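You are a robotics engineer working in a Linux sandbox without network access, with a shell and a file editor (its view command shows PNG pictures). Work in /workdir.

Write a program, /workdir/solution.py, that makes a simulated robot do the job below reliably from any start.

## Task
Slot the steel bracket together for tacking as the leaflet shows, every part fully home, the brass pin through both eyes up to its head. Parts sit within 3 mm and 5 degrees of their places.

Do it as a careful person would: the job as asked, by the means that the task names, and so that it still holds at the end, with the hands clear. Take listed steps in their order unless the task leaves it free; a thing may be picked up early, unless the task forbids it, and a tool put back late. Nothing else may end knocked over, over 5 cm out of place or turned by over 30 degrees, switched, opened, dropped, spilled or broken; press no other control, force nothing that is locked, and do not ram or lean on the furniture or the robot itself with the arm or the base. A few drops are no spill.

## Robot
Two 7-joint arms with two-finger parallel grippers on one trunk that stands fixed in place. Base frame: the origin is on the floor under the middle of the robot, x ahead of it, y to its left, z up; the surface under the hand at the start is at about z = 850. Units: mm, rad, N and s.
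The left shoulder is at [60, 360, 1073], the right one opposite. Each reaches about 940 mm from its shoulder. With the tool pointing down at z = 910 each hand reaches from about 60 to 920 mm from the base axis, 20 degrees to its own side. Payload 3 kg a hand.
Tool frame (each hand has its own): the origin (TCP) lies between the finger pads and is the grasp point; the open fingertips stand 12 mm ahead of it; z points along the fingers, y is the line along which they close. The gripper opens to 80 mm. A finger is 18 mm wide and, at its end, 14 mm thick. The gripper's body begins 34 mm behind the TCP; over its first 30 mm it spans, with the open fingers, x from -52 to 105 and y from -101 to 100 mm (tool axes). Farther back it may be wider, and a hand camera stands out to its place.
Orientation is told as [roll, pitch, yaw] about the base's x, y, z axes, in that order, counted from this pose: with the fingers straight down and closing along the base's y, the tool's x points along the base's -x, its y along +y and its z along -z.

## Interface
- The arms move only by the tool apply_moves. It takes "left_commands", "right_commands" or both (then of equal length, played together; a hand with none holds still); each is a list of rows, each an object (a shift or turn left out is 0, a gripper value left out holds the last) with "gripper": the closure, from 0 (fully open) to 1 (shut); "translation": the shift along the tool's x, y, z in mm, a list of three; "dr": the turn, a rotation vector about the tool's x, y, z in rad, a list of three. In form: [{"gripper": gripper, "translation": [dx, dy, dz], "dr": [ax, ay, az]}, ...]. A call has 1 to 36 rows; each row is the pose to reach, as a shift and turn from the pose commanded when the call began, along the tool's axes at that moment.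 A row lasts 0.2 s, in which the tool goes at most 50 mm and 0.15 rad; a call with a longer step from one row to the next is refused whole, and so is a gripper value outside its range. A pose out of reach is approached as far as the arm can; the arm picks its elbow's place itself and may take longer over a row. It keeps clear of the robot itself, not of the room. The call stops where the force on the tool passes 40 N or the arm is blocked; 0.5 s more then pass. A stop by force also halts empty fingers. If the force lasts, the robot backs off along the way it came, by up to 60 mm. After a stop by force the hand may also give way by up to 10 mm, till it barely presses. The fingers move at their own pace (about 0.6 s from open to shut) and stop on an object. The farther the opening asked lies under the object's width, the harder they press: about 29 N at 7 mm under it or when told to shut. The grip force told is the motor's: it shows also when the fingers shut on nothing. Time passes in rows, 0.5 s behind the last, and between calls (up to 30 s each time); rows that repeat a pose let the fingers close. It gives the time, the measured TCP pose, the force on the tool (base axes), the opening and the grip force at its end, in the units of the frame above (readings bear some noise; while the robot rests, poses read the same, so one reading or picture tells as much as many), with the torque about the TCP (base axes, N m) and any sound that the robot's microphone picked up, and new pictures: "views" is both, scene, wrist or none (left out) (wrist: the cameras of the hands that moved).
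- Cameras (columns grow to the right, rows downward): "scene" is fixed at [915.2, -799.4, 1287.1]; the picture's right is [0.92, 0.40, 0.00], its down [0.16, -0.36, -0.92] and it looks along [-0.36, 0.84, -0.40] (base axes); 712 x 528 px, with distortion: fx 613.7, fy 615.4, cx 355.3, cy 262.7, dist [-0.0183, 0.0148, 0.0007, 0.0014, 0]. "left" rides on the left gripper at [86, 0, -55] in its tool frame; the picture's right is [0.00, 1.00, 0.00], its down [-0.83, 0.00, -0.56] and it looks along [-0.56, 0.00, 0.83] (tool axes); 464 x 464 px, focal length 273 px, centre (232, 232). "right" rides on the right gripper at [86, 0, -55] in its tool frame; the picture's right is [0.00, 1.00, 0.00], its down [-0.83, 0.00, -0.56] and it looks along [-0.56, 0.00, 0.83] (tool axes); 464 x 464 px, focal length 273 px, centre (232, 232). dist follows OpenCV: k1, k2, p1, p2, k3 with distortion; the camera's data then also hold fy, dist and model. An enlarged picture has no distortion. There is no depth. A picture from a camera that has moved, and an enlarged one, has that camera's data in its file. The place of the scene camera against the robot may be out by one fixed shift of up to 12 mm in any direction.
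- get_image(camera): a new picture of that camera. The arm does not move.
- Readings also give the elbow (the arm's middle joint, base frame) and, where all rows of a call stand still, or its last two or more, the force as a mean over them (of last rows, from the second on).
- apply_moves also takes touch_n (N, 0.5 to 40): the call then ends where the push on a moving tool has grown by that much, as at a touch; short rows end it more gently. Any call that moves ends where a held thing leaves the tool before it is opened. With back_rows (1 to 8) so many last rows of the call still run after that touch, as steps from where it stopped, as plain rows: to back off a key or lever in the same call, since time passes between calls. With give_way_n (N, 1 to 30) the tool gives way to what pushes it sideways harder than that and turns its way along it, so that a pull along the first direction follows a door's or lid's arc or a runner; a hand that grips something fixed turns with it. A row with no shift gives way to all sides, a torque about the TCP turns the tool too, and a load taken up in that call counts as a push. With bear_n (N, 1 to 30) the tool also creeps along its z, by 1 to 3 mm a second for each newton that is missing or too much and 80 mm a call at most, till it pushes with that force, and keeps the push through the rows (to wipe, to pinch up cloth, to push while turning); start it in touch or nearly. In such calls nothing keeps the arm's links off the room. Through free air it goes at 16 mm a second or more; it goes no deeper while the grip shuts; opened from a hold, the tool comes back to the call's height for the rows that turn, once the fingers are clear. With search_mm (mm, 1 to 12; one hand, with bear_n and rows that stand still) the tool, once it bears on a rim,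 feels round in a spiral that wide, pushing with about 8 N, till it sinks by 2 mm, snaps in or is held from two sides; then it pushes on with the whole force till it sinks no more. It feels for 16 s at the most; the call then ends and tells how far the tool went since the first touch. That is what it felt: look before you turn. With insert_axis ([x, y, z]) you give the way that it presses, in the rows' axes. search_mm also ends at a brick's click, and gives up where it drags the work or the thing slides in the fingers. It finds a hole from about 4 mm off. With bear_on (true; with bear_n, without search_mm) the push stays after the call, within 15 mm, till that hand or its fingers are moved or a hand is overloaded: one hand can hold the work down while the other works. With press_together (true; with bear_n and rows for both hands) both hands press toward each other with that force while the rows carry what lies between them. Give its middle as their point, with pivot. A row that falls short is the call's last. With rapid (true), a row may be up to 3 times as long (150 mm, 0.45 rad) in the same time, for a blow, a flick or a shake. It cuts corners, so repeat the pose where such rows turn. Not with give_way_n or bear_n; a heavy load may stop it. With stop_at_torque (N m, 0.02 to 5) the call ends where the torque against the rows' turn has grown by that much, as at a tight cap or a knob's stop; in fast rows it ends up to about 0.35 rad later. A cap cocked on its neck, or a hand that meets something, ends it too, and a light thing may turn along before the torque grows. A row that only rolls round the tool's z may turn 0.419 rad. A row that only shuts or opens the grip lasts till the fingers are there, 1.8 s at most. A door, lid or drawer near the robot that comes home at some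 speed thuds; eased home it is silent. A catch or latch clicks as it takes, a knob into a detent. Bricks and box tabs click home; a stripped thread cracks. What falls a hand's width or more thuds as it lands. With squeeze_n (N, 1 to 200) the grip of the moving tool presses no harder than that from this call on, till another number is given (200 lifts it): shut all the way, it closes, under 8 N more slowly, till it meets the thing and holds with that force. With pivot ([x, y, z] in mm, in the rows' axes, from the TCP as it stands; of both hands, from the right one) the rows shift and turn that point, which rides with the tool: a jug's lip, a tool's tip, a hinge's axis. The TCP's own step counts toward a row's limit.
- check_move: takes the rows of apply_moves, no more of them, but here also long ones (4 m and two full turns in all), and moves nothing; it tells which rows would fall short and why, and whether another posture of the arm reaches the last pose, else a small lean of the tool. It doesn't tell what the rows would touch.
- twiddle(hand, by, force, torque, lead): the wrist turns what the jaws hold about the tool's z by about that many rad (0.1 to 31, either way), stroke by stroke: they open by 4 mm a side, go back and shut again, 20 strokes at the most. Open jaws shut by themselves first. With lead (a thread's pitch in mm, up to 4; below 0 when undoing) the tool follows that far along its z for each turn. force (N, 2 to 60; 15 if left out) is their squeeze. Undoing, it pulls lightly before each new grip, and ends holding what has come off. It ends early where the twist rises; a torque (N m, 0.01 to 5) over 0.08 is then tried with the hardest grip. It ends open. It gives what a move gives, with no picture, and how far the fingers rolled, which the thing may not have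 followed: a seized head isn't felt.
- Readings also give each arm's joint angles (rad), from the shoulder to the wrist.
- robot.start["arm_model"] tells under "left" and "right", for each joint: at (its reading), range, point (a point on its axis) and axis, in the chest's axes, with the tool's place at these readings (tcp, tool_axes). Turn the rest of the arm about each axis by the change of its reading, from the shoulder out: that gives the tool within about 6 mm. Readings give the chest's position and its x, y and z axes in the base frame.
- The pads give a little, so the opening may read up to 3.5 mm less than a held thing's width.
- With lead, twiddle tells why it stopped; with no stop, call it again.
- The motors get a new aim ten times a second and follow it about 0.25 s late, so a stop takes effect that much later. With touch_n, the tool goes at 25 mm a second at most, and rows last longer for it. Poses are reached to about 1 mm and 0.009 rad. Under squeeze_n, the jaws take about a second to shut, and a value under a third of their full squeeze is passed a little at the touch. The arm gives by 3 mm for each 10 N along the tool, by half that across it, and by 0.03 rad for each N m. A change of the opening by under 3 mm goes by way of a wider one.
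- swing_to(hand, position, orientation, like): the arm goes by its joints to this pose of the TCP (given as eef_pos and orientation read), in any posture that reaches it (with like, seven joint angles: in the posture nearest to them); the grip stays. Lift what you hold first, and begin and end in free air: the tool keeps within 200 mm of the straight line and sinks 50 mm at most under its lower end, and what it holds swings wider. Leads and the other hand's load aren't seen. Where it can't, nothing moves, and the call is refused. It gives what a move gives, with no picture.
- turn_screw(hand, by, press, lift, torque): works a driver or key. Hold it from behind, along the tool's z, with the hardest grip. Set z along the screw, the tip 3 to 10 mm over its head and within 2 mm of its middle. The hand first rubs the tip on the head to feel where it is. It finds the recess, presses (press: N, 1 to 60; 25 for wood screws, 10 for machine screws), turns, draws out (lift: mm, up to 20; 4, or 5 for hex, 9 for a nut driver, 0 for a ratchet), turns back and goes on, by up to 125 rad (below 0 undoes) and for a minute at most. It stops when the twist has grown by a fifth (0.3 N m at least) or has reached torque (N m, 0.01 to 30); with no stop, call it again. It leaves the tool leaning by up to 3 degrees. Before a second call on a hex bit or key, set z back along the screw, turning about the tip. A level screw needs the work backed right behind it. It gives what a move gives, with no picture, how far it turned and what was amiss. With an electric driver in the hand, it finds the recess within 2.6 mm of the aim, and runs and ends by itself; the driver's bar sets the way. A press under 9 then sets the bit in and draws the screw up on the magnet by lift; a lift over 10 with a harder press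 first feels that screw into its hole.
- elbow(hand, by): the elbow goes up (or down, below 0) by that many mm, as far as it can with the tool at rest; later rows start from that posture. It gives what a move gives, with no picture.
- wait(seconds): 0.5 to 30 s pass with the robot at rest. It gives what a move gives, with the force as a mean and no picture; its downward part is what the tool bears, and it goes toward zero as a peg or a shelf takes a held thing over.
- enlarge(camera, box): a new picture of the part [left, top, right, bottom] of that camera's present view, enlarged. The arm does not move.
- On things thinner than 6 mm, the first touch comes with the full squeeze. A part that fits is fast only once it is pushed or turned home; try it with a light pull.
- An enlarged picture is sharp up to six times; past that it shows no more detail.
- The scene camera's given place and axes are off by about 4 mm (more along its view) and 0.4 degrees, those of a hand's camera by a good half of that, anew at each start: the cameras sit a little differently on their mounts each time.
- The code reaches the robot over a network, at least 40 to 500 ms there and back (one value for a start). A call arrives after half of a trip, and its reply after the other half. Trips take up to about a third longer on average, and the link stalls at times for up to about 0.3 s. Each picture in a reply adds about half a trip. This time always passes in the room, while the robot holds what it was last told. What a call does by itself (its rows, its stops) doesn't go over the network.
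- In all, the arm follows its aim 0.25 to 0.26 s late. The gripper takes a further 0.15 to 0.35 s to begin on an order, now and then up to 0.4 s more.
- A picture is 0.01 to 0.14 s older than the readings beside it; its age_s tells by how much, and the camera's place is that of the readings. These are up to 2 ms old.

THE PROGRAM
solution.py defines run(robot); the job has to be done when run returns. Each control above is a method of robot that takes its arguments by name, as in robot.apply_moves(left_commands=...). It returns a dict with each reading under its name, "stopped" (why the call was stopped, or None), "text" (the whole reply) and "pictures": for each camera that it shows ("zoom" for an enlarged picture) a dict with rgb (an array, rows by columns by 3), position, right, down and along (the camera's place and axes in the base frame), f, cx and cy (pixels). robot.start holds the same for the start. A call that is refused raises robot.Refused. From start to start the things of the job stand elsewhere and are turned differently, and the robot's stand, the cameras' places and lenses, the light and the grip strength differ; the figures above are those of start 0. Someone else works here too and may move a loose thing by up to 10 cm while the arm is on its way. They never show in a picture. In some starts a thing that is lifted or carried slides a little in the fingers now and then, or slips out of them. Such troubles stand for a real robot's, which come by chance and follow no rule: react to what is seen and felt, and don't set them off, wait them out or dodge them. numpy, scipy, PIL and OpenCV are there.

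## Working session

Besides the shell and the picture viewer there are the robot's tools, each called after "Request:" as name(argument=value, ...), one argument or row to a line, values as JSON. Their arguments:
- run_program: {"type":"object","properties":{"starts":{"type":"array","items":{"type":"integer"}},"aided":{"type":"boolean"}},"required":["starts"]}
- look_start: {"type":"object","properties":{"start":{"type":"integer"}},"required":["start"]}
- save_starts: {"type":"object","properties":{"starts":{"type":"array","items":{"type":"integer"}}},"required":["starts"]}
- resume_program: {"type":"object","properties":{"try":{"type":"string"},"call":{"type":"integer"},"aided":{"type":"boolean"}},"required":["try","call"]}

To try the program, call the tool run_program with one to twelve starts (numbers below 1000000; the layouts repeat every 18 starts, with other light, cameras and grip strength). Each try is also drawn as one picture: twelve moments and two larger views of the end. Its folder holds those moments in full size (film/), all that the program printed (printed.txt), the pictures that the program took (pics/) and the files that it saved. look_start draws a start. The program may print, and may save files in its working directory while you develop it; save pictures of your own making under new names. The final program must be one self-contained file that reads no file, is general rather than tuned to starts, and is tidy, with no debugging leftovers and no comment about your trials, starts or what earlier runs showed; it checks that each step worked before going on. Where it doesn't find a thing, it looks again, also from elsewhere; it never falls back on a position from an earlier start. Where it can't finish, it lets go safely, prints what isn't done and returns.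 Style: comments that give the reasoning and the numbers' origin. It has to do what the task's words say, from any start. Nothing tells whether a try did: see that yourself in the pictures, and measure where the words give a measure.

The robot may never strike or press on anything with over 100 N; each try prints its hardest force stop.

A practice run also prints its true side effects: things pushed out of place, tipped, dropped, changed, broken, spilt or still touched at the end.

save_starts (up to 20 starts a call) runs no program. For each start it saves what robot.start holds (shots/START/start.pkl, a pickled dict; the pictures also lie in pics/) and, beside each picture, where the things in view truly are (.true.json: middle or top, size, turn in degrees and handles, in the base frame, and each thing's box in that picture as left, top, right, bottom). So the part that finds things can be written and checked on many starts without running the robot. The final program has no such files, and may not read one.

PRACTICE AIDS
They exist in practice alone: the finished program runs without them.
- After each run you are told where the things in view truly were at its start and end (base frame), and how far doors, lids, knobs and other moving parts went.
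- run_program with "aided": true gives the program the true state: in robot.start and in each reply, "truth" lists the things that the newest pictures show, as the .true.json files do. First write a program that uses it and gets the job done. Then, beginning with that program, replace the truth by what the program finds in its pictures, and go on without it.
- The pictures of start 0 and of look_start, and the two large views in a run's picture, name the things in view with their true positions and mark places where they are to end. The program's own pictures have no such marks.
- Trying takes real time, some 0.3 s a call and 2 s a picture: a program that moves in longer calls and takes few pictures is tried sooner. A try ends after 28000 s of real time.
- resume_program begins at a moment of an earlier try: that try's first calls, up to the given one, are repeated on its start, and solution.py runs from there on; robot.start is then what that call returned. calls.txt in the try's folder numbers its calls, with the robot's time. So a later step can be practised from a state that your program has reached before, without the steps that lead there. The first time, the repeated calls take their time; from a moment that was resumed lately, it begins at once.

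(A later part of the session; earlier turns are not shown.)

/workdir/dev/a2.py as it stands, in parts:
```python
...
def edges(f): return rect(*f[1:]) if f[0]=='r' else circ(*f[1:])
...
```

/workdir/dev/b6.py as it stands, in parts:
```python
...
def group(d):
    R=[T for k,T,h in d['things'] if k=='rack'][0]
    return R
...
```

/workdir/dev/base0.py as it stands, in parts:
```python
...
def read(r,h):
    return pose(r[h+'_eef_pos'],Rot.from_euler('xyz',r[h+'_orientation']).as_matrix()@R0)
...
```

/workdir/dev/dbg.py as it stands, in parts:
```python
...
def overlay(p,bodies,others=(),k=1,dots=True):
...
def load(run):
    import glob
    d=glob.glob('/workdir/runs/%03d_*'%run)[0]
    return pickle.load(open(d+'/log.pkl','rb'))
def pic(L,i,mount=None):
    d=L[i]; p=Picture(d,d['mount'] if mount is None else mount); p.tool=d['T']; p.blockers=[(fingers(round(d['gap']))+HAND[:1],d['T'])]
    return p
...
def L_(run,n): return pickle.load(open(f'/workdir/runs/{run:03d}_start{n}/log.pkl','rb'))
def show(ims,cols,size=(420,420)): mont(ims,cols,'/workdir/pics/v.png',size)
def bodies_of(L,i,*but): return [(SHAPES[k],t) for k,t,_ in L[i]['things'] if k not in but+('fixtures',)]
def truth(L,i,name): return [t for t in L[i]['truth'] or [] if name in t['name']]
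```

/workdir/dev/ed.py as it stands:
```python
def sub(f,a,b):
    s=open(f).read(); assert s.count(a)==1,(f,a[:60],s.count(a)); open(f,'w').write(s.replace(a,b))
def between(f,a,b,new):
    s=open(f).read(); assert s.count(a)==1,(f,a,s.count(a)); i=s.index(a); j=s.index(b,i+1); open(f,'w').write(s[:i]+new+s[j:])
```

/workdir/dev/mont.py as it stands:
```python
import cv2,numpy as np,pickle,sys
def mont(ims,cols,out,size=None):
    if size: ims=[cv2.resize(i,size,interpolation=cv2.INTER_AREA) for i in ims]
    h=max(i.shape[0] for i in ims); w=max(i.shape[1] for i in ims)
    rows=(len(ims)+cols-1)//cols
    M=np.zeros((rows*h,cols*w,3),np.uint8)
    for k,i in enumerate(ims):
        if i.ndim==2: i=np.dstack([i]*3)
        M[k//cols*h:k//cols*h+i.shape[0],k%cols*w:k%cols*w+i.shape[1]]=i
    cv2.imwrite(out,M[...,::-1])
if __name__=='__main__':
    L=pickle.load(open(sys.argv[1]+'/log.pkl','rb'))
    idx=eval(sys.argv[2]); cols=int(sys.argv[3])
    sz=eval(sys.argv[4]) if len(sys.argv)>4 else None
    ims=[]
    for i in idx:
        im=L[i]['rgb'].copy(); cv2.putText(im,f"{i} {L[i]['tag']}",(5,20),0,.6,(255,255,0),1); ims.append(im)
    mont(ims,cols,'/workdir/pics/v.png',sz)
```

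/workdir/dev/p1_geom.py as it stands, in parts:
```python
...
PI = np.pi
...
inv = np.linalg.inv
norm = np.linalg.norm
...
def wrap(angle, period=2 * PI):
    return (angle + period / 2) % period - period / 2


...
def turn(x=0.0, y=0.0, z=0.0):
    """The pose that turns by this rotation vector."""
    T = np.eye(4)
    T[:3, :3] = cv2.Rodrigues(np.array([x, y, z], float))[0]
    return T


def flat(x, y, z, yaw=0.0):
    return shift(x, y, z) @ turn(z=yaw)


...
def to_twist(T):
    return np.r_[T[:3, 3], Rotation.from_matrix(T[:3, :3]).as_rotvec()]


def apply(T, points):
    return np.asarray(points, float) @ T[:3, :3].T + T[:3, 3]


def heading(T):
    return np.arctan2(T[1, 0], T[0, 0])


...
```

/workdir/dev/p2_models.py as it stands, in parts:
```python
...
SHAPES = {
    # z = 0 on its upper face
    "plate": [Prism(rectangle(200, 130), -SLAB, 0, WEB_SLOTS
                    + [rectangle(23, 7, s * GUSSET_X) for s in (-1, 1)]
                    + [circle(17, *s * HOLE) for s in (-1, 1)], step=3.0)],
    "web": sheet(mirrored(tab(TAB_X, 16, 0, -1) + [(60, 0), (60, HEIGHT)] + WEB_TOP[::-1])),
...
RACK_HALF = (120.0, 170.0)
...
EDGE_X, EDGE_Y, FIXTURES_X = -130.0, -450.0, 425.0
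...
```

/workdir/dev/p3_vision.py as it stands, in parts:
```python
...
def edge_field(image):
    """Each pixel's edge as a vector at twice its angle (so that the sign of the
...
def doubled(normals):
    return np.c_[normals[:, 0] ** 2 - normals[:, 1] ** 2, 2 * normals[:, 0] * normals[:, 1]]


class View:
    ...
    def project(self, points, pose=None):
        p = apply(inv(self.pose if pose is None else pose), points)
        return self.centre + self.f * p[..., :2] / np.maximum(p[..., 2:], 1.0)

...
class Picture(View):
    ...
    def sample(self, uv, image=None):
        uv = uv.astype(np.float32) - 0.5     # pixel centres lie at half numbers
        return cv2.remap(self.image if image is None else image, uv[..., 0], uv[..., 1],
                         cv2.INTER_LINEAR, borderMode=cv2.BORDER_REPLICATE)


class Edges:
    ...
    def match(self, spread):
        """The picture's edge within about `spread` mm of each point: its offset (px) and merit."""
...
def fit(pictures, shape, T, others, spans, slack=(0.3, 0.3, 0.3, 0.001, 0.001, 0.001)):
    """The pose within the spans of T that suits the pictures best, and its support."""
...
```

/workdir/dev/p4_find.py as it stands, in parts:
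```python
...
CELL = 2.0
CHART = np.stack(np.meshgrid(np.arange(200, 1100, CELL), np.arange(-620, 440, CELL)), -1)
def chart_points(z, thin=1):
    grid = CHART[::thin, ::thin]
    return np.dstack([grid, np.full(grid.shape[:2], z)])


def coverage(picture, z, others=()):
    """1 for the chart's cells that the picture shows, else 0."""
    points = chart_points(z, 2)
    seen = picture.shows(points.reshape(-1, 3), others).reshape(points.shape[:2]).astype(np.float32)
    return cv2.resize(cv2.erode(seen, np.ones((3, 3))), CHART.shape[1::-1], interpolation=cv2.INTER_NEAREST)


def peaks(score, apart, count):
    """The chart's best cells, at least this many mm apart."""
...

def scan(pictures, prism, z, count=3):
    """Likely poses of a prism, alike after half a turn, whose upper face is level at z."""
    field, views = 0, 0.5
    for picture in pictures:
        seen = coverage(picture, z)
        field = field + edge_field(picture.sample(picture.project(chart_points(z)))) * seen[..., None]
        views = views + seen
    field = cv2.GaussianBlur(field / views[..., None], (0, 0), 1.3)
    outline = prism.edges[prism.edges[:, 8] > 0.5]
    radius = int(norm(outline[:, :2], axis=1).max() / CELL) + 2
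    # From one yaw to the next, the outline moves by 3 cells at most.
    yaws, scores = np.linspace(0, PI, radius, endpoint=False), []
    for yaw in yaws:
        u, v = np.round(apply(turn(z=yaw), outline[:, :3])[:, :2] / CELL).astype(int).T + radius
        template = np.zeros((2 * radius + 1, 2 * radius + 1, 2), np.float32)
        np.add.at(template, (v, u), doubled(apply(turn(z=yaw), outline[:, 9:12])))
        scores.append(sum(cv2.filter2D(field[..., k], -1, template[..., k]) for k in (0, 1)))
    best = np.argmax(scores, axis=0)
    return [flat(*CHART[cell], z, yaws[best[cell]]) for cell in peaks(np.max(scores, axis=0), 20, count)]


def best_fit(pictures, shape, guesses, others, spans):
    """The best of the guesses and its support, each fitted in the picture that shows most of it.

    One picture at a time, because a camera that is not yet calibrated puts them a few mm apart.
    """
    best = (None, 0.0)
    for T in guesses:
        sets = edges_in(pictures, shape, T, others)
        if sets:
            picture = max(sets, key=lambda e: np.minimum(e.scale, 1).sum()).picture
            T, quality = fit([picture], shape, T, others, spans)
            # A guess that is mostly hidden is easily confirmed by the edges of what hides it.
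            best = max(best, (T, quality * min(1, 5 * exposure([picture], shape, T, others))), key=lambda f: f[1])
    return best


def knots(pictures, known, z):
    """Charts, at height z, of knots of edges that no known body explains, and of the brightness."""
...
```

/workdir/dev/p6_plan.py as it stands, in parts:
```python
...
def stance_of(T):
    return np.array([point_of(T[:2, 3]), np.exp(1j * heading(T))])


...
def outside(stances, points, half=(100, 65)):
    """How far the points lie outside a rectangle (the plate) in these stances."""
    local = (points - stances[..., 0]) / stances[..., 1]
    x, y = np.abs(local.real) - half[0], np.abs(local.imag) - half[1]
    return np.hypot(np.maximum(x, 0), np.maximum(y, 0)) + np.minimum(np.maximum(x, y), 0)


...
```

View /workdir/pics/v.png

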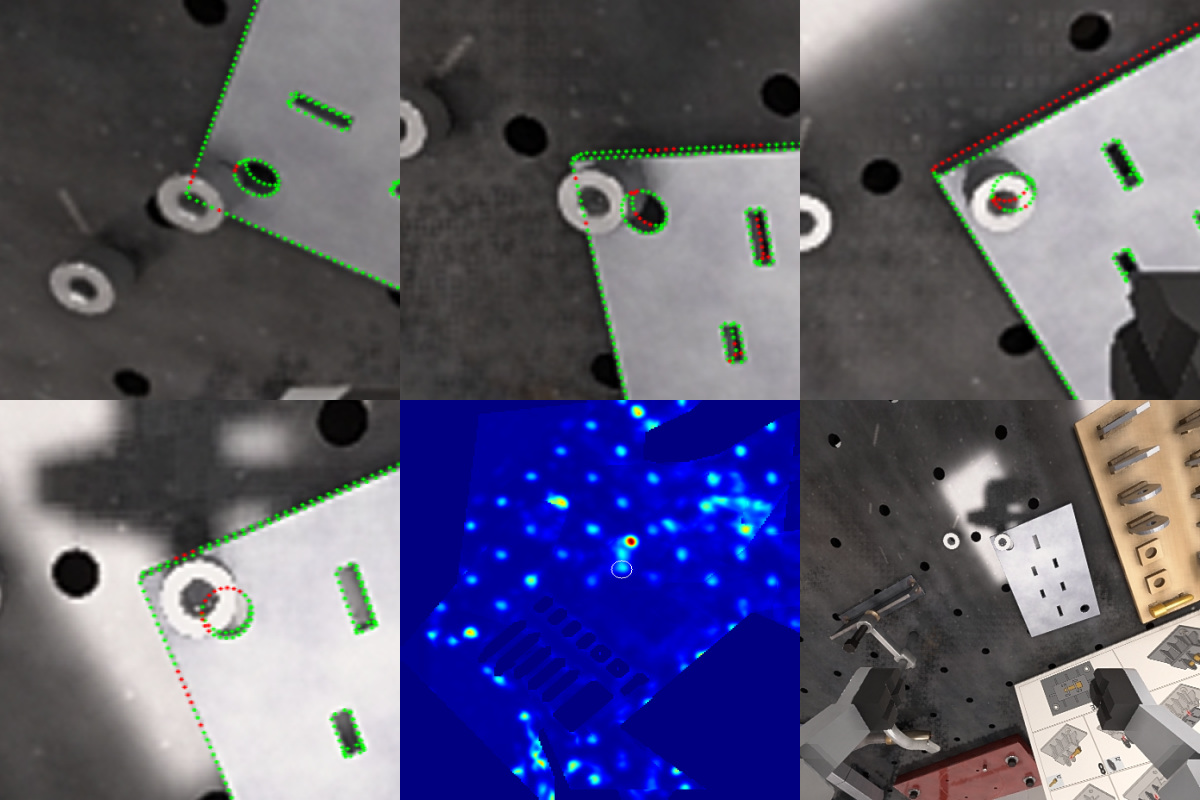

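```bash
cd /workdir/dev; python3 - <<'E'
from ed import *
between('p4_find.py',"def scan(","def best_fit",'''def likeness(pictures, prism, z, yaws=(0,)):
    """Charts, one for each yaw, of how well the prism's upper face, level at z, suits the pictures."""
    field, views = 0, 0.5
    for picture in pictures:
        seen = coverage(picture, z)
        field = field + edge_field(picture.sample(picture.project(chart_points(z)))) * seen[..., None]
        views = views + seen
    field = cv2.GaussianBlur(field / views[..., None], (0, 0), 1.3)
    outline, scores = prism.edges[prism.edges[:, 8] > 0.5], []
    radius = int(norm(outline[:, :2], axis=1).max() / CELL) + 2
    for yaw in yaws:
        u, v = np.round(apply(turn(z=yaw), outline[:, :3])[:, :2] / CELL).astype(int).T + radius
        template = np.zeros((2 * radius + 1, 2 * radius + 1, 2), np.float32)
        np.add.at(template, (v, u), doubled(apply(turn(z=yaw), outline[:, 9:12])) / len(outline))
        scores.append(sum(cv2.filter2D(field[..., k], -1, template[..., k]) for k in (0, 1)))
    return np.array(scores)


def scan(pictures, prism, z, count):
    """Likely poses of a prism, alike after half a turn, whose upper face is level at z."""
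    # From one yaw to the next, the outline moves by 3 cells at most.
    yaws = np.linspace(0, PI, int(norm(prism.half[:2]) / CELL), endpoint=False)
    scores = likeness(pictures, prism, z, yaws)
    return [flat(*CHART[cell], z, yaws[scores[:, cell[0], cell[1]].argmax()]) for cell in peaks(scores.max(0), 20, count)]


''')
E
cat > c8.py <<'E'
from dbg import *
import re
for d in sorted(glob.glob('/workdir/runs/01[67]*')):
    L=pickle.load(open(d+'/log.pkl','rb'))
    if len(L)<12: continue
    m=L[9]['mount']; ps=[pic(L,i,m if L[i]['cam']=='right' else np.eye(4)) for i in range(4)]
    known=bodies_of(L,9); th={k:T for k,T,_ in L[9]['things']}
    cells=CHART[...,0]+1j*CHART[...,1]
    on=(outside(stance_of(th['plate']),cells)<8)|(outside(stance_of(th['rack']),cells,RACK_HALF)<8)
    loc=apply(inv(th['rack']),chart_points(0)); allowed=(loc[...,0]>EDGE_X-10)&(loc[...,1]>EDGE_Y-10)&(loc[...,0]<FIXTURES_X-8)&(loc[...,1]<300)
    r=np.maximum(likeness(ps,SHAPES['boss'][0],871)[0],on*likeness(ps,SHAPES['boss'][0],880)[0])
    knot,bright=knots(ps,known,870)
    B={tuple(t['centre'][:2]):t['tilt'] for i in range(4) for t in truth(L,i,'boss')}
    def rank(s):
        return ' '.join(('*' if any(norm(CHART[c]-b)<14 for b in B) else '')+'%.0f'%(100*s[c]) for c in peaks(s*allowed,22,7))
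    print(d[-7:],list(B.values()),'ring',rank(r),'| knot',rank(knot*bright*5),'| sum',rank(np.maximum(r,0)*bright+2*knot*bright))
E
python3 c8.py
```

```text
start19 [0, 0] ring *28 *26 18 17 13 12 12 | knot *88 *81 73 59 48 47 40 | sum *54 *50 35 27 23 22 22
start23 [0, 0] ring *29 *20 18 16 15 13 11 | knot *74 56 55 *53 40 39 36 | sum *49 *35 28 26 24 18 17
start24 [0, 0] ring *26 *23 18 15 14 13 11 | knot 64 *58 *54 50 42 40 40 | sum *38 *34 33 22 19 19 18
start28 [0, 0] ring *24 17 17 *16 12 10 10 | knot *93 *56 42 41 32 32 32 | sum *54 *30 20 17 17 17 16
start19 [0, 0] ring *32 *26 18 17 13 12 12 | knot *87 *76 72 56 47 45 41 | sum *57 *48 34 25 24 23 21
start20 [0, 0] ring *28 *19 18 15 15 12 11 | knot *74 58 57 *55 44 41 40 | sum *48 *33 30 26 19 19 18
start27 [90, 0] ring *21 *19 18 18 14 13 12 | knot 70 *60 57 *49 46 45 37 | sum *36 *35 32 25 22 19 19
start29 [0, 0] ring *30 *19 17 15 14 14 14 | knot *74 56 38 37 36 35 *34 | sum *48 29 *24 19 18 16 16
start31 [0, 0] ring *28 *25 18 16 14 12 11 | knot *84 64 *58 56 44 44 36 | sum *54 *35 34 25 20 19 18
start32 [0, 0] ring *30 *24 16 16 15 13 12 | knot *78 54 53 47 42 41 34 | sum *51 31 *27 24 20 19 19
start33 [0, 0] ring *30 *24 17 16 13 11 11 | knot *92 *76 45 41 36 36 35 | sum *60 *44 20 20 19 18 18
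start34 [90, 0] ring *21 17 17 *14 13 11 11 | knot *70 *57 54 44 38 37 37 | sum *43 *32 27 20 18 18 17
start46 [0, 0] ring *25 *19 18 17 12 11 10 | knot *88 *67 44 42 39 38 36 | sum *54 *38 24 20 19 19 18
```

```bash
cd /workdir/runs; for n in 29 31 20 27; do echo $n; grep -B4 "SETBACK the plate" 017_start$n/notes.txt | grep -E "hook|towed|sight" | cut -c1-130; done; echo; grep -E "rack|mount|own" 017_start33/notes.txt | head -12 | cut -c1-120; for n in 29 31; do grep -B19 "SETBACK the pin" 017_start$n/notes.txt | grep -v "sight plate\|sight deck\|hidden"| cut -c1-150; done
```

```text
29
[31] sight plate [-1.2 -1.5 0.024 -0.000 0.000 0.002] 0.87 exposure 0.73
[31] hooked 1.67 [-4.5 -0.6 9.5]
[31] towed 10.37 [9.9 5.5 11.5] None
[32] sight plate [-6.0 17.7 0.022 0.000 0.000 -0.2] 0.19 exposure 0.61
[43] sight plate [1.3 0.5 -1.4 -0.000 -0.000 -0.004] 0.76 exposure 0.53
[43] hooked 5.38 [-2.2 -1.8 8.6]
[43] towed 2.08 [6.5 -3.1 12.3] None
[44] sight plate [4.1 18.5 0.4 0.000 0.000 0.2] 0.30 exposure 0.51
[53] sight plate [-0.1 0.9 0.3 -0.000 0.000 -0.002] 0.68 exposure 0.47
[53] hooked 1.88 [-2.4 -1.4 9.4]
[53] towed 9.38 [7.9 -3.9 8.9] None
[54] sight plate [20.9 25.8 -0.9 -0.000 -0.000 0.2] 0.30 exposure 0.56
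[67] sight plate [0.080 0.2 -0.6 -0.000 -0.000 -0.001] 0.66 exposure 0.63
[67] hooked 1.38 [-3.5 -3.1 10.6]
[67] towed 9.28 [7.6 -7.1 11.5] None
[68] sight plate [0.2 0.3 -0.3 -0.000 0.000 0.004] 0.17 exposure 0.84
31
[52] sight plate [0.4 0.6 -1.3 -0.000 -0.000 -0.002] 0.73 exposure 0.49
[52] hooked 1.16 [-3.1 -1.7 10.6]
[52] towed 7.36 [0.5 0.5 -0.8] None
[53] sight plate [-22.7 17.3 0.007 0.000 0.000 0.2] 0.21 exposure 0.54
20
[27] sight plate [-0.4 0.8 0.1 -0.000 0.000 -0.002] 0.86 exposure 0.74
[27] hooked 7.12 [-2.6 0.3 8.2]
[27] towed 4.82 [4.1 4.3 11.5] None
[28] sight plate [-24.3 -11.5 -0.045 0.000 0.000 -0.1] 0.21 exposure 0.72
27
[21] sight plate [-0.4 0.4 0.099 -0.000 -0.000 0.000] 0.86 exposure 0.60
[21] hooked 1.59 [-3.9 0.6 10.5]
[21] towed 9.19 [5.1 11.4 11.7] None
[22] sight plate [1.1 -18.8 -0.084 0.000 -0.000 -0.1] 0.21 exposure 0.65

[3] rack [531.4 35.0] -0.78 0.42
[8]   own [-4.9 -1.0 0.2 0.002 -0.001 -0.002] 0.74
[8]   own [-1.2 0.6 -0.8 -0.006 -0.006 0.002] 0.67
[8]   own [-1.1 0.6 -0.4 -0.003 -0.002 -0.002] 0.68
[8]   own [-2.3 5.1 -0.7 -0.000 -0.001 -0.001] 0.71
[8]   own [-6.3 4.3 -1.3 -0.001 0.002 -0.000] 0.71
[8] mount right 5 [-3.1 0.5 -0.2 -0.001 -0.000 -0.003]
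[8] sight rack [3.7 -0.1 1.2 0.000 0.000 0.006] 0.38 exposure 2.85
[8] survey: the rack is not where it was
[12] rack [533.7 33.2] -0.78 0.43
[12] sight rack [0.4 -0.8 0.2 0.000 0.000 0.001] 0.36 exposure 3.51
[12] survey: the rack is not where it was
[169] sight pin [0.3 -0.4 0.001 -0.000 -0.000 0.007] 0.56 exposure 0.19
[169] PLAN pin right 17.64 0.00
[170] sight pin [0.049 0.4 0.000 0.000 0.000 -0.007] 0.54 exposure 0.21
[170] gripped pin 19.40 [-0.4 -0.3 0.8 -0.003 0.000 -0.004] [0.1 0.090 -0.3]
[172] load pin [-2.3 -0.2 2.6 -0.000 0.001 -0.001] 0.48 | 0.21 [0.8 -0.066 0.000] 0.24 [-2.3 2.6 0.001] 0.38
[173]    TRUE in tool frame [-1.2 -1.0 2.3] tilt 90
[174]    TRUE in tool frame [-1.2 -1.0 2.3] tilt 90
[174] load pin [0.008 0.001 0.055 -0.000 0.000 -0.000] 0.58 | 0.43 [0.023 0.046 0.000] 0.43 [-0.039 0.097 0.000] 0.43
[174] pin [-10.7 0.1 1.0 -0.000 -0.001 0.006] [-0.4 0.000 2.1] True
[175]    TRUE in tool frame [-1.4 -0.2 1.9] tilt 92
[176]    TRUE in tool frame [-1.4 -0.2 1.9] tilt 92
[176] load pin [0.019 0.2 0.035 0.000 -0.000 -0.000] 0.45 | 0.27 [-1.2 0.000 -0.000] 0.29 [1.6 -1.5 -0.000] 0.38
[176] pin [-17.2 -0.7 0.5 -0.005 0.001 -0.004] [0.000 -0.7 3.5] True
[176] SETBACK the pin does not go home
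[154] load pin [-0.055 -1.2 -3.3 -0.000 0.006 0.005] 0.70 | 0.10 [0.6 -0.2 0.004] 0.50 [-0.055 -3.3 0.006] 0.70
[154] set down pin [-0.5 0.1 -0.1 -0.000 0.006 -0.001]
[155] sight pin [1.4 1.0 0.000 -0.000 0.000 0.001] 0.57 exposure 0.19
[155] PLAN pin right 18.71 0.00
[156] sight pin [-1.0 0.7 -0.002 0.000 -0.000 -0.007] 0.55 exposure 0.21
[156] gripped pin 18.70 [-1.2 -0.2 -0.049 0.001 0.003 0.001] [-0.040 0.010 0.000]
[157]    TRUE in tool frame [-0.1 -0.4 1.8] tilt 88
[158]    TRUE in tool frame [-0.1 -0.4 1.8] tilt 88
[158] load pin [-0.1 0.2 -0.2 -0.000 -0.000 -0.001] 0.36 | 0.28 [1.2 -0.1 0.000] 0.26 [3.2 -1.9 -0.000] 0.28
[160] load pin [-0.1 -0.015 0.031 -0.000 -0.000 -0.002] 0.48 | 0.31 [1.2 0.090 -0.000] 0.33 [1.8 -0.3 -0.000] 0.31
[160] pin [-44.2 -1.2 -1.3 -0.000 -0.000 -0.000] [2.4 -0.3 -0.4] True
[162] load pin [-0.088 0.020 0.053 -0.000 -0.000 -0.000] 0.47 | 0.30 [1.3 0.089 -0.000] 0.32 [1.5 -0.1 -0.000] 0.33
[162] pin [-41.0 -0.8 0.6 -0.000 -0.003 0.002] [-0.1 -0.6 0.5] True
[162] SETBACK the pin does not go home
```

```bash
cd /workdir/dev; cat > c9.py <<'E'
from dbg import *
import re
CEN={'web':(0,0,25),'rib':(0,0,25),'gusset':(1,0,18.25),'lug':(0,0,18.25),'deck':(0,0,4),'boss':(0,0,3.25),'pin':(13.5,0,0)}
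for d in sorted(glob.glob('/workdir/runs/017*')):
    L=pickle.load(open(d+'/log.pkl','rb')); out=[]; prev=None
    for i,l in enumerate(L):
        h=[t for t in l['things'] if t[2]]
        if not h: prev=None; continue
        k,T,_=h[0]; ts=truth(L,i,k)
        if not ts: continue
        c=apply(T,CEN[k]); t=min(ts,key=lambda t:norm(c-t['centre']))
        e=apply(inv(l['T']),t['centre']); 
        if prev is None: prev=(apply(inv(l['T']),c),0 if k!='pin' else 90)
        if norm((e-prev[0])[[0,2]])>1.7 or (abs(t['tilt']-prev[1])>1.5 and abs(t['tilt']-prev[1])<20): out.append(f"{i} {k} {(e-prev[0])[[0,2]].round(1)} t{t['tilt']}")
        prev=(e,t['tilt'])
    print(d[-7:],'; '.join(out))
    N=open(d+'/notes.txt').read().split('\n')
    for j,line in enumerate(N):
        m=re.match(r'\[(\d+)\] hook \w+ (\[.*1\. \+0\.j\]) (.*)',line)
        if m:
            i=int(m.group(1)); leg=np.array(eval(re.sub(r'j\s*(?=[-\d])','j,',re.sub(r'\s+(?=[+-]\d+\.j)','',m.group(2)))))
            k=[int(x.split(']')[0][1:]) for x in N[j:j+8] if 'hooked' in x][0]
            P=[t[1] for t in L[k]['things'] if t[0]=='plate'][0]; Q=[t[1] for t in L[k+1]['things'] if t[0]=='plate'][0]
            a=truth(L,k,'foot')[0]; b=[truth(L,q,'foot') for q in range(k+1,k+5) if truth(L,q,'foot')][0][0]
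            dy=np.radians(b['yaw']-a['yaw']); R=flat(*b['centre'][:2],858,heading(P)+wrap(dy))
            hole=[leg[0].real,leg[0].imag,0]
            print('   hook off %.1f len %d'%(np.angle(leg[1]/leg[0]),abs(leg[1])),m.group(3),'turn pred %.2f true %.2f'%(wrap(heading(Q)-heading(P)),wrap(dy)),'hole moved pred',norm(apply(Q,hole)-apply(P,hole)).round(),'true',norm(apply(R,hole)-apply(P,hole)).round(),'err',norm(apply(R,hole)-apply(Q,hole)).round())
L=L_(17,33); m=L[9]['mount']; ims=[]
T=[t[1] for t in L[12]['things'] if t[0]=='rack'][0]
for i in (0,1):
    p=pic(L,i,m if L[i]['cam']=='right' else np.eye(4)); T2,q=fit([p],SHAPES['kit'],T,[],(8,8,6,0,0,.04)); print(q,to_twist(inv(T)@T2))
    ims+= [cv2.getRectSubPix(im,(900,900),tuple(3*p.project(T[:3,3]))) for im in (overlay(p,[(SHAPES['kit'],T2)],k=3),)]
show(ims,2,(640,640))
E
python3 c9.py
```

```text
start19 67 gusset [ 1.8 -0.5] t0; 100 boss [-0.6 -0.1] t14
   hook off -1.8 len 100 [-0.4 0.5 3.1 -0.085] turn pred -0.89 true -0.58 hole moved pred 98.0 true 100.0 err 2.0
   hook off -0.9 len 99 [0.2 0.5 3.1 0.085] turn pred -0.54 true -0.30 hole moved pred 95.0 true 58.0 err 37.0
   hook off -0.9 len 99 [0.4 0.5 3.1 0.085] turn pred -0.54 true -0.35 hole moved pred 95.0 true 94.0 err 1.0
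start20 87 gusset [-1.7  0.7] t0
   hook off 1.8 len 99 [0.8 0.5 3.1 -0.085] turn pred 0.88 true 0.49 hole moved pred 98.0 true 100.0 err 2.0
start27 84 gusset [ 1.8 -0. ] t0; 103 boss [ 0.5 -0.2] t15; 113 deck [-1.9  0.5] t0
   hook off 0.9 len 99 [0.000 0.5 3.1 0.085] turn pred 0.53 true 0.19 hole moved pred 95.0 true 42.0 err 53.0
   hook off 0.9 len 99 [0.000 0.5 3.1 0.085] turn pred 0.54 true 0.26 hole moved pred 97.0 true 100.0 err 4.0
   hook off 0.6 len 49 [0.6 0.5 3.1 -0.085] turn pred 0.21 true 0.16 hole moved pred 47.0 true 48.0 err 1.0
start29 118 gusset [ 1.7 -0.5] t0; 175 pin [-0.2 -0.4] t92; 177 pin [-0.3 -0.6] t86; 184 pin [ 1.3 -1.1] t90
   hook off -1.5 len 99 [-1.0 0.5 3.1 -0.085] turn pred -0.80 true -0.59 hole moved pred 95.0 true 99.0 err 6.0
   hook off -0.9 len 99 [0.8 0.5 3.1 0.085] turn pred -0.53 true -0.19 hole moved pred 96.0 true 40.0 err 55.0
   hook off -1.5 len 99 [-0.4 0.5 3.1 -0.085] turn pred -0.81 true -0.47 hole moved pred 97.0 true 80.0 err 17.0
   hook off -0.9 len 99 [-0.6 0.5 3.1 -0.085] turn pred -0.55 true -0.24 hole moved pred 98.0 true 53.0 err 46.0
   hook off -1.8 len 49 [0.000 0.5 3.1 -0.085] turn pred -0.43 true -0.21 hole moved pred 46.0 true 49.0 err 3.0
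   hook off -0.9 len 99 [0.000 0.5 3.1 -0.085] turn pred -0.54 true -0.14 hole moved pred 96.0 true 28.0 err 68.0
start31 120 boss [-1.  -3.4] t5; 154 pin [-0.1  3.2] t90; 157 pin [-0.1  1.8] t88; 163 pin [-0.8 -1.1] t82; 170 pin [0.7 1. ] t88
   hook off -0.3 len 99 [-0.2 0.5 0.000 -0.085] turn pred -0.19 true -0.14 hole moved pred 94.0 true 96.0 err 2.0
   hook off 0.0 len 50 [-0.8 0.5 0.000 -0.085] turn pred 0.00 true -0.02 hole moved pred 44.0 true 29.0 err 15.0
   hook off 1.5 len 50 [0.000 0.5 3.1 -0.085] turn pred 0.42 true 0.30 hole moved pred 46.0 true 45.0 err 2.0
   hook off -1.8 len 100 [-0.6 0.5 3.1 -0.085] turn pred -0.89 true -0.59 hole moved pred 96.0 true 97.0 err 1.0
   hook off -1.5 len 99 [-0.4 0.5 3.1 -0.085] turn pred -0.83 true -0.35 hole moved pred 100.0 true 59.0 err 42.0
   hook off -0.9 len 99 [0.2 0.5 3.1 0.085] turn pred -0.53 true -0.42 hole moved pred 96.0 true 95.0 err 1.0
start32 160 boss [0.  0.5] t15; 176 boss [ 2.2 -0.1] t90; 179 boss [ 1.3 -0.6] t14; 214 pin [0.4 1.1] t88
   hook off -0.3 len 99 [0.4 0.5 3.1 0.085] turn pred -0.19 true -0.16 hole moved pred 97.0 true 97.0 err 1.0
   hook off -0.6 len 99 [0.000 0.5 3.1 0.085] turn pred -0.36 true -0.28 hole moved pred 94.0 true 96.0 err 3.0
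start33 
   hook off 0.0 len 50 [-0.4 0.5 3.1 -0.085] turn pred -0.00 true 0.00 hole moved pred 47.0 true 48.0 err 1.0
start34 14 boss [1.7 0.5] t1; 78 boss [-1.  -0.2] t14; 103 lug [-1.6  0.7] t0
start35 
start46 112 pin [ 1.8 -0.8] t91
0.585946277237285 [ 7.417  3.123 -1.972 -0.001 -0.    -0.007]
0.42312488375133345 [ 0.014  0.095 -0.44   0.002 -0.     0.   ]
```

View /workdir/pics/v.png

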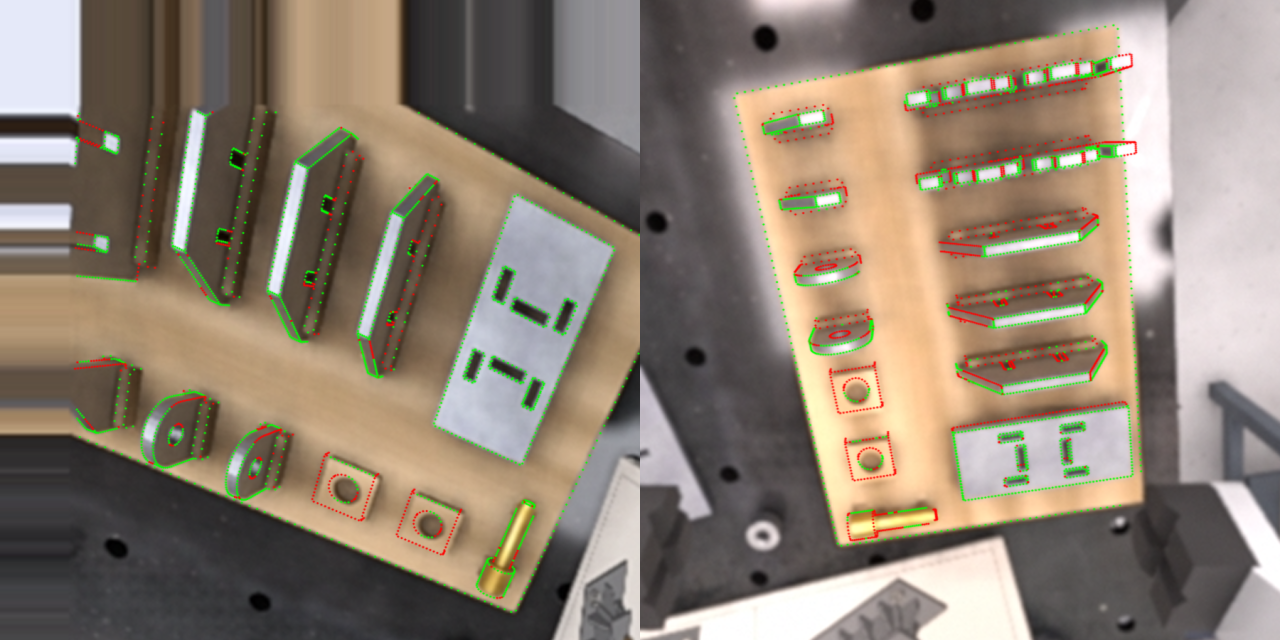

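```bash
cd /workdir/runs; grep -h -E "hook|towed" 015_start*/notes.txt 014_start*/notes.txt | grep -A2 -E "hook (right|left)" | cut -c1-140 | head -60; grep -E "hook|towed" 017_start29/notes.txt | cut -c1-100 | head -24
```

```text
[20] hook left 0.20 (3.141592653589793, 0.085) 7.60 [-85.8 23.8 0.000]
[21] hooked 1.07 [-2.7 8.4 17.8]
[21] towed 1.57 [10.3 0.3 17.1] None
[22] hook left 0.20 (3.141592653589793, 0.085) 7.60 [-102.2 38.4 0.000]
[23] hooked 1.51 [-3.0 7.8 17.8]
[23] towed 1.61 [12.0 -0.9 20.9] None
[9] hook right -0.80 (3.141592653589793, -0.085) 7.60 [-86.6 11.2 0.000]
[10] hooked 2.33 [-7.1 -4.0 17.4]
[10] towed 7.23 [6.1 0.3 9.9] None
[11] hook right 0.80 (3.141592653589793, 0.085) 7.60 [-52.2 -25.7 0.000]
[12] hooked 5.72 [-4.4 3.7 15.5]
[12] towed 5.42 [7.4 4.6 12.8] None
[13] hook right -0.20 (3.141592653589793, -0.085) 7.60 [-63.8 64.1 0.000]
[14] hooked 5.83 [-2.2 -2.4 14.0]
[14] towed 4.53 [7.6 -4.7 17.1] None
[15] hook right 0.00 (3.141592653589793, -0.085) 7.60 [-63.8 63.1 0.000]
[16] hooked 2.88 [-5.7 -6.2 25.4]
[16] towed 2.78 [0.4 0.2 0.3] stopped in row 8 (right hand): the force on the tool passed its limit at 40 N (the readings are from after the
[17] hook right 0.00 (3.141592653589793, -0.085) 7.60 [-58.4 56.8 0.000]
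[18] hooked 2.06 [-8.6 -5.9 24.5]
[18] towed 2.56 [0.2 -0.9 0.8] stopped in row 4 (right hand): the force on the tool passed its limit at 40 N (the readings are from after th
[19] hook right 0.00 (3.141592653589793, -0.085) 7.60 [-58.2 55.8 0.000]
[20] hooked 5.52 [-4.8 -5.7 16.8]
[20] towed 6.72 [6.5 -3.3 12.4] None
[21] hook right 0.00 (3.141592653589793, -0.085) 7.60 [-62.2 57.7 0.000]
[22] hooked 7.88 [-4.2 -3.4 11.1]
[22] towed 5.78 [7.0 -6.5 15.1] None
[20] hook left -0.20 (3.141592653589793, 0.085) 7.60 [-66.0 -46.9 0.000]
[21] hooked 4.18 [-4.2 4.0 11.5]
[21] towed 3.98 [4.9 5.7 12.4] None
[22] hook left 0.00 (3.141592653589793, 0.085) 7.60 [-96.4 -41.4 0.000]
[23] hooked 6.07 [-1.6 3.5 11.1]
[23] towed 5.57 [6.5 4.0 10.5] None
[24] hook left 0.00 (3.141592653589793, -0.085) 7.60 [-85.3 -6.5 0.000]
[25] hooked 5.95 [0.4 -1.5 10.2]
[25] towed 5.95 [5.4 6.8 20.3] None
[26] hook left 0.00 (3.141592653589793, -0.085) 7.60 [-89.3 -8.8 0.000]
[27] hooked 7.03 [0.9 2.2 8.7]
[27] towed 7.03 [8.3 2.4 10.2] None
[24] hook left 0.20 (3.141592653589793, 0.085) 7.60 [-85.8 23.7 0.000]
[25] hooked 5.13 [-2.4 5.9 10.3]
[25] towed 5.83 [6.8 -0.7 9.8] None
[26] hook left 0.20 (3.141592653589793, 0.085) 7.60 [-88.5 24.2 0.000]
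[27] hooked 5.73 [0.6 6.7 14.2]
[27] towed 4.93 [7.9 -0.2 15.0] None
[14] hook right 0.80 (3.141592653589793, 0.085) 7.60 [-96.1 -28.6 0.000]
[15] hooked 8.03 [-4.6 0.000 8.7]
[15] towed 8.33 [5.4 4.4 6.9] None
[19] hook right -0.60 (3.141592653589793, -0.085) 7.60 [-90.4 21.3 0.000]
[20] hooked 1.53 [-4.7 -3.7 18.6]
[20] towed 1.93 [8.7 -3.2 17.4] None
[25] hook right [-78.-42.j -54.+84.j   1. +0.j] [-1.0 0.5 3.1 -0.085]
[26] hooked 1.54 [-4.1 -2.1 9.6]
[26] towed 9.14 [7.5 4.4 12.6] None
[30] hook right [-78.-42.j -92.+39.j   1. +0.j] [0.8 0.5 3.1 0.085]
[31] hooked 1.67 [-4.5 -0.6 9.5]
[31] towed 10.37 [9.9 5.5 11.5] None
[40] hook right [100.+0.j -90.+0.j   0.+0.j] [0.000 0.5 0.000 0.000]
[41] hooked -0.08 [-0.1 -0.8 0.3]
[41] towed -2.38 [4.8 4.1 7.0] None
[42] hook right [-78.-42.j -54.+84.j   1. +0.j] [-0.4 0.5 3.1 -0.085]
[43] hooked 5.38 [-2.2 -1.8 8.6]
[43] towed 2.08 [6.5 -3.1 12.3] None
[52] hook right [-78.-42.j -92.+39.j   1. +0.j] [-0.6 0.5 3.1 -0.085]
[53] hooked 1.88 [-2.4 -1.4 9.4]
[53] towed 9.38 [7.9 -3.9 8.9] None
[62] hook right [-78.-42.j -13.+48.j   1. +0.j] [0.000 0.5 3.1 -0.085]
[63] hooked 5.82 [-2.1 0.7 8.4]
[63] towed 5.32 [-2.9 7.3 13.6] None
[64] hook right [-100. +0.j   87.-22.j    0. +0.j] [0.000 0.1 3.1 0.000]
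[65] hooked 0.19 [0.5 0.8 -0.4]
[65] towed 0.39 [4.8 -3.0 2.9] None
[66] hook right [78.+42.j 92.-39.j  1. +0.j] [0.000 0.5 3.1 -0.085]
[67] hooked 1.38 [-3.5 -3.1 10.6]
[67] towed 9.28 [7.6 -7.1 11.5] None
```

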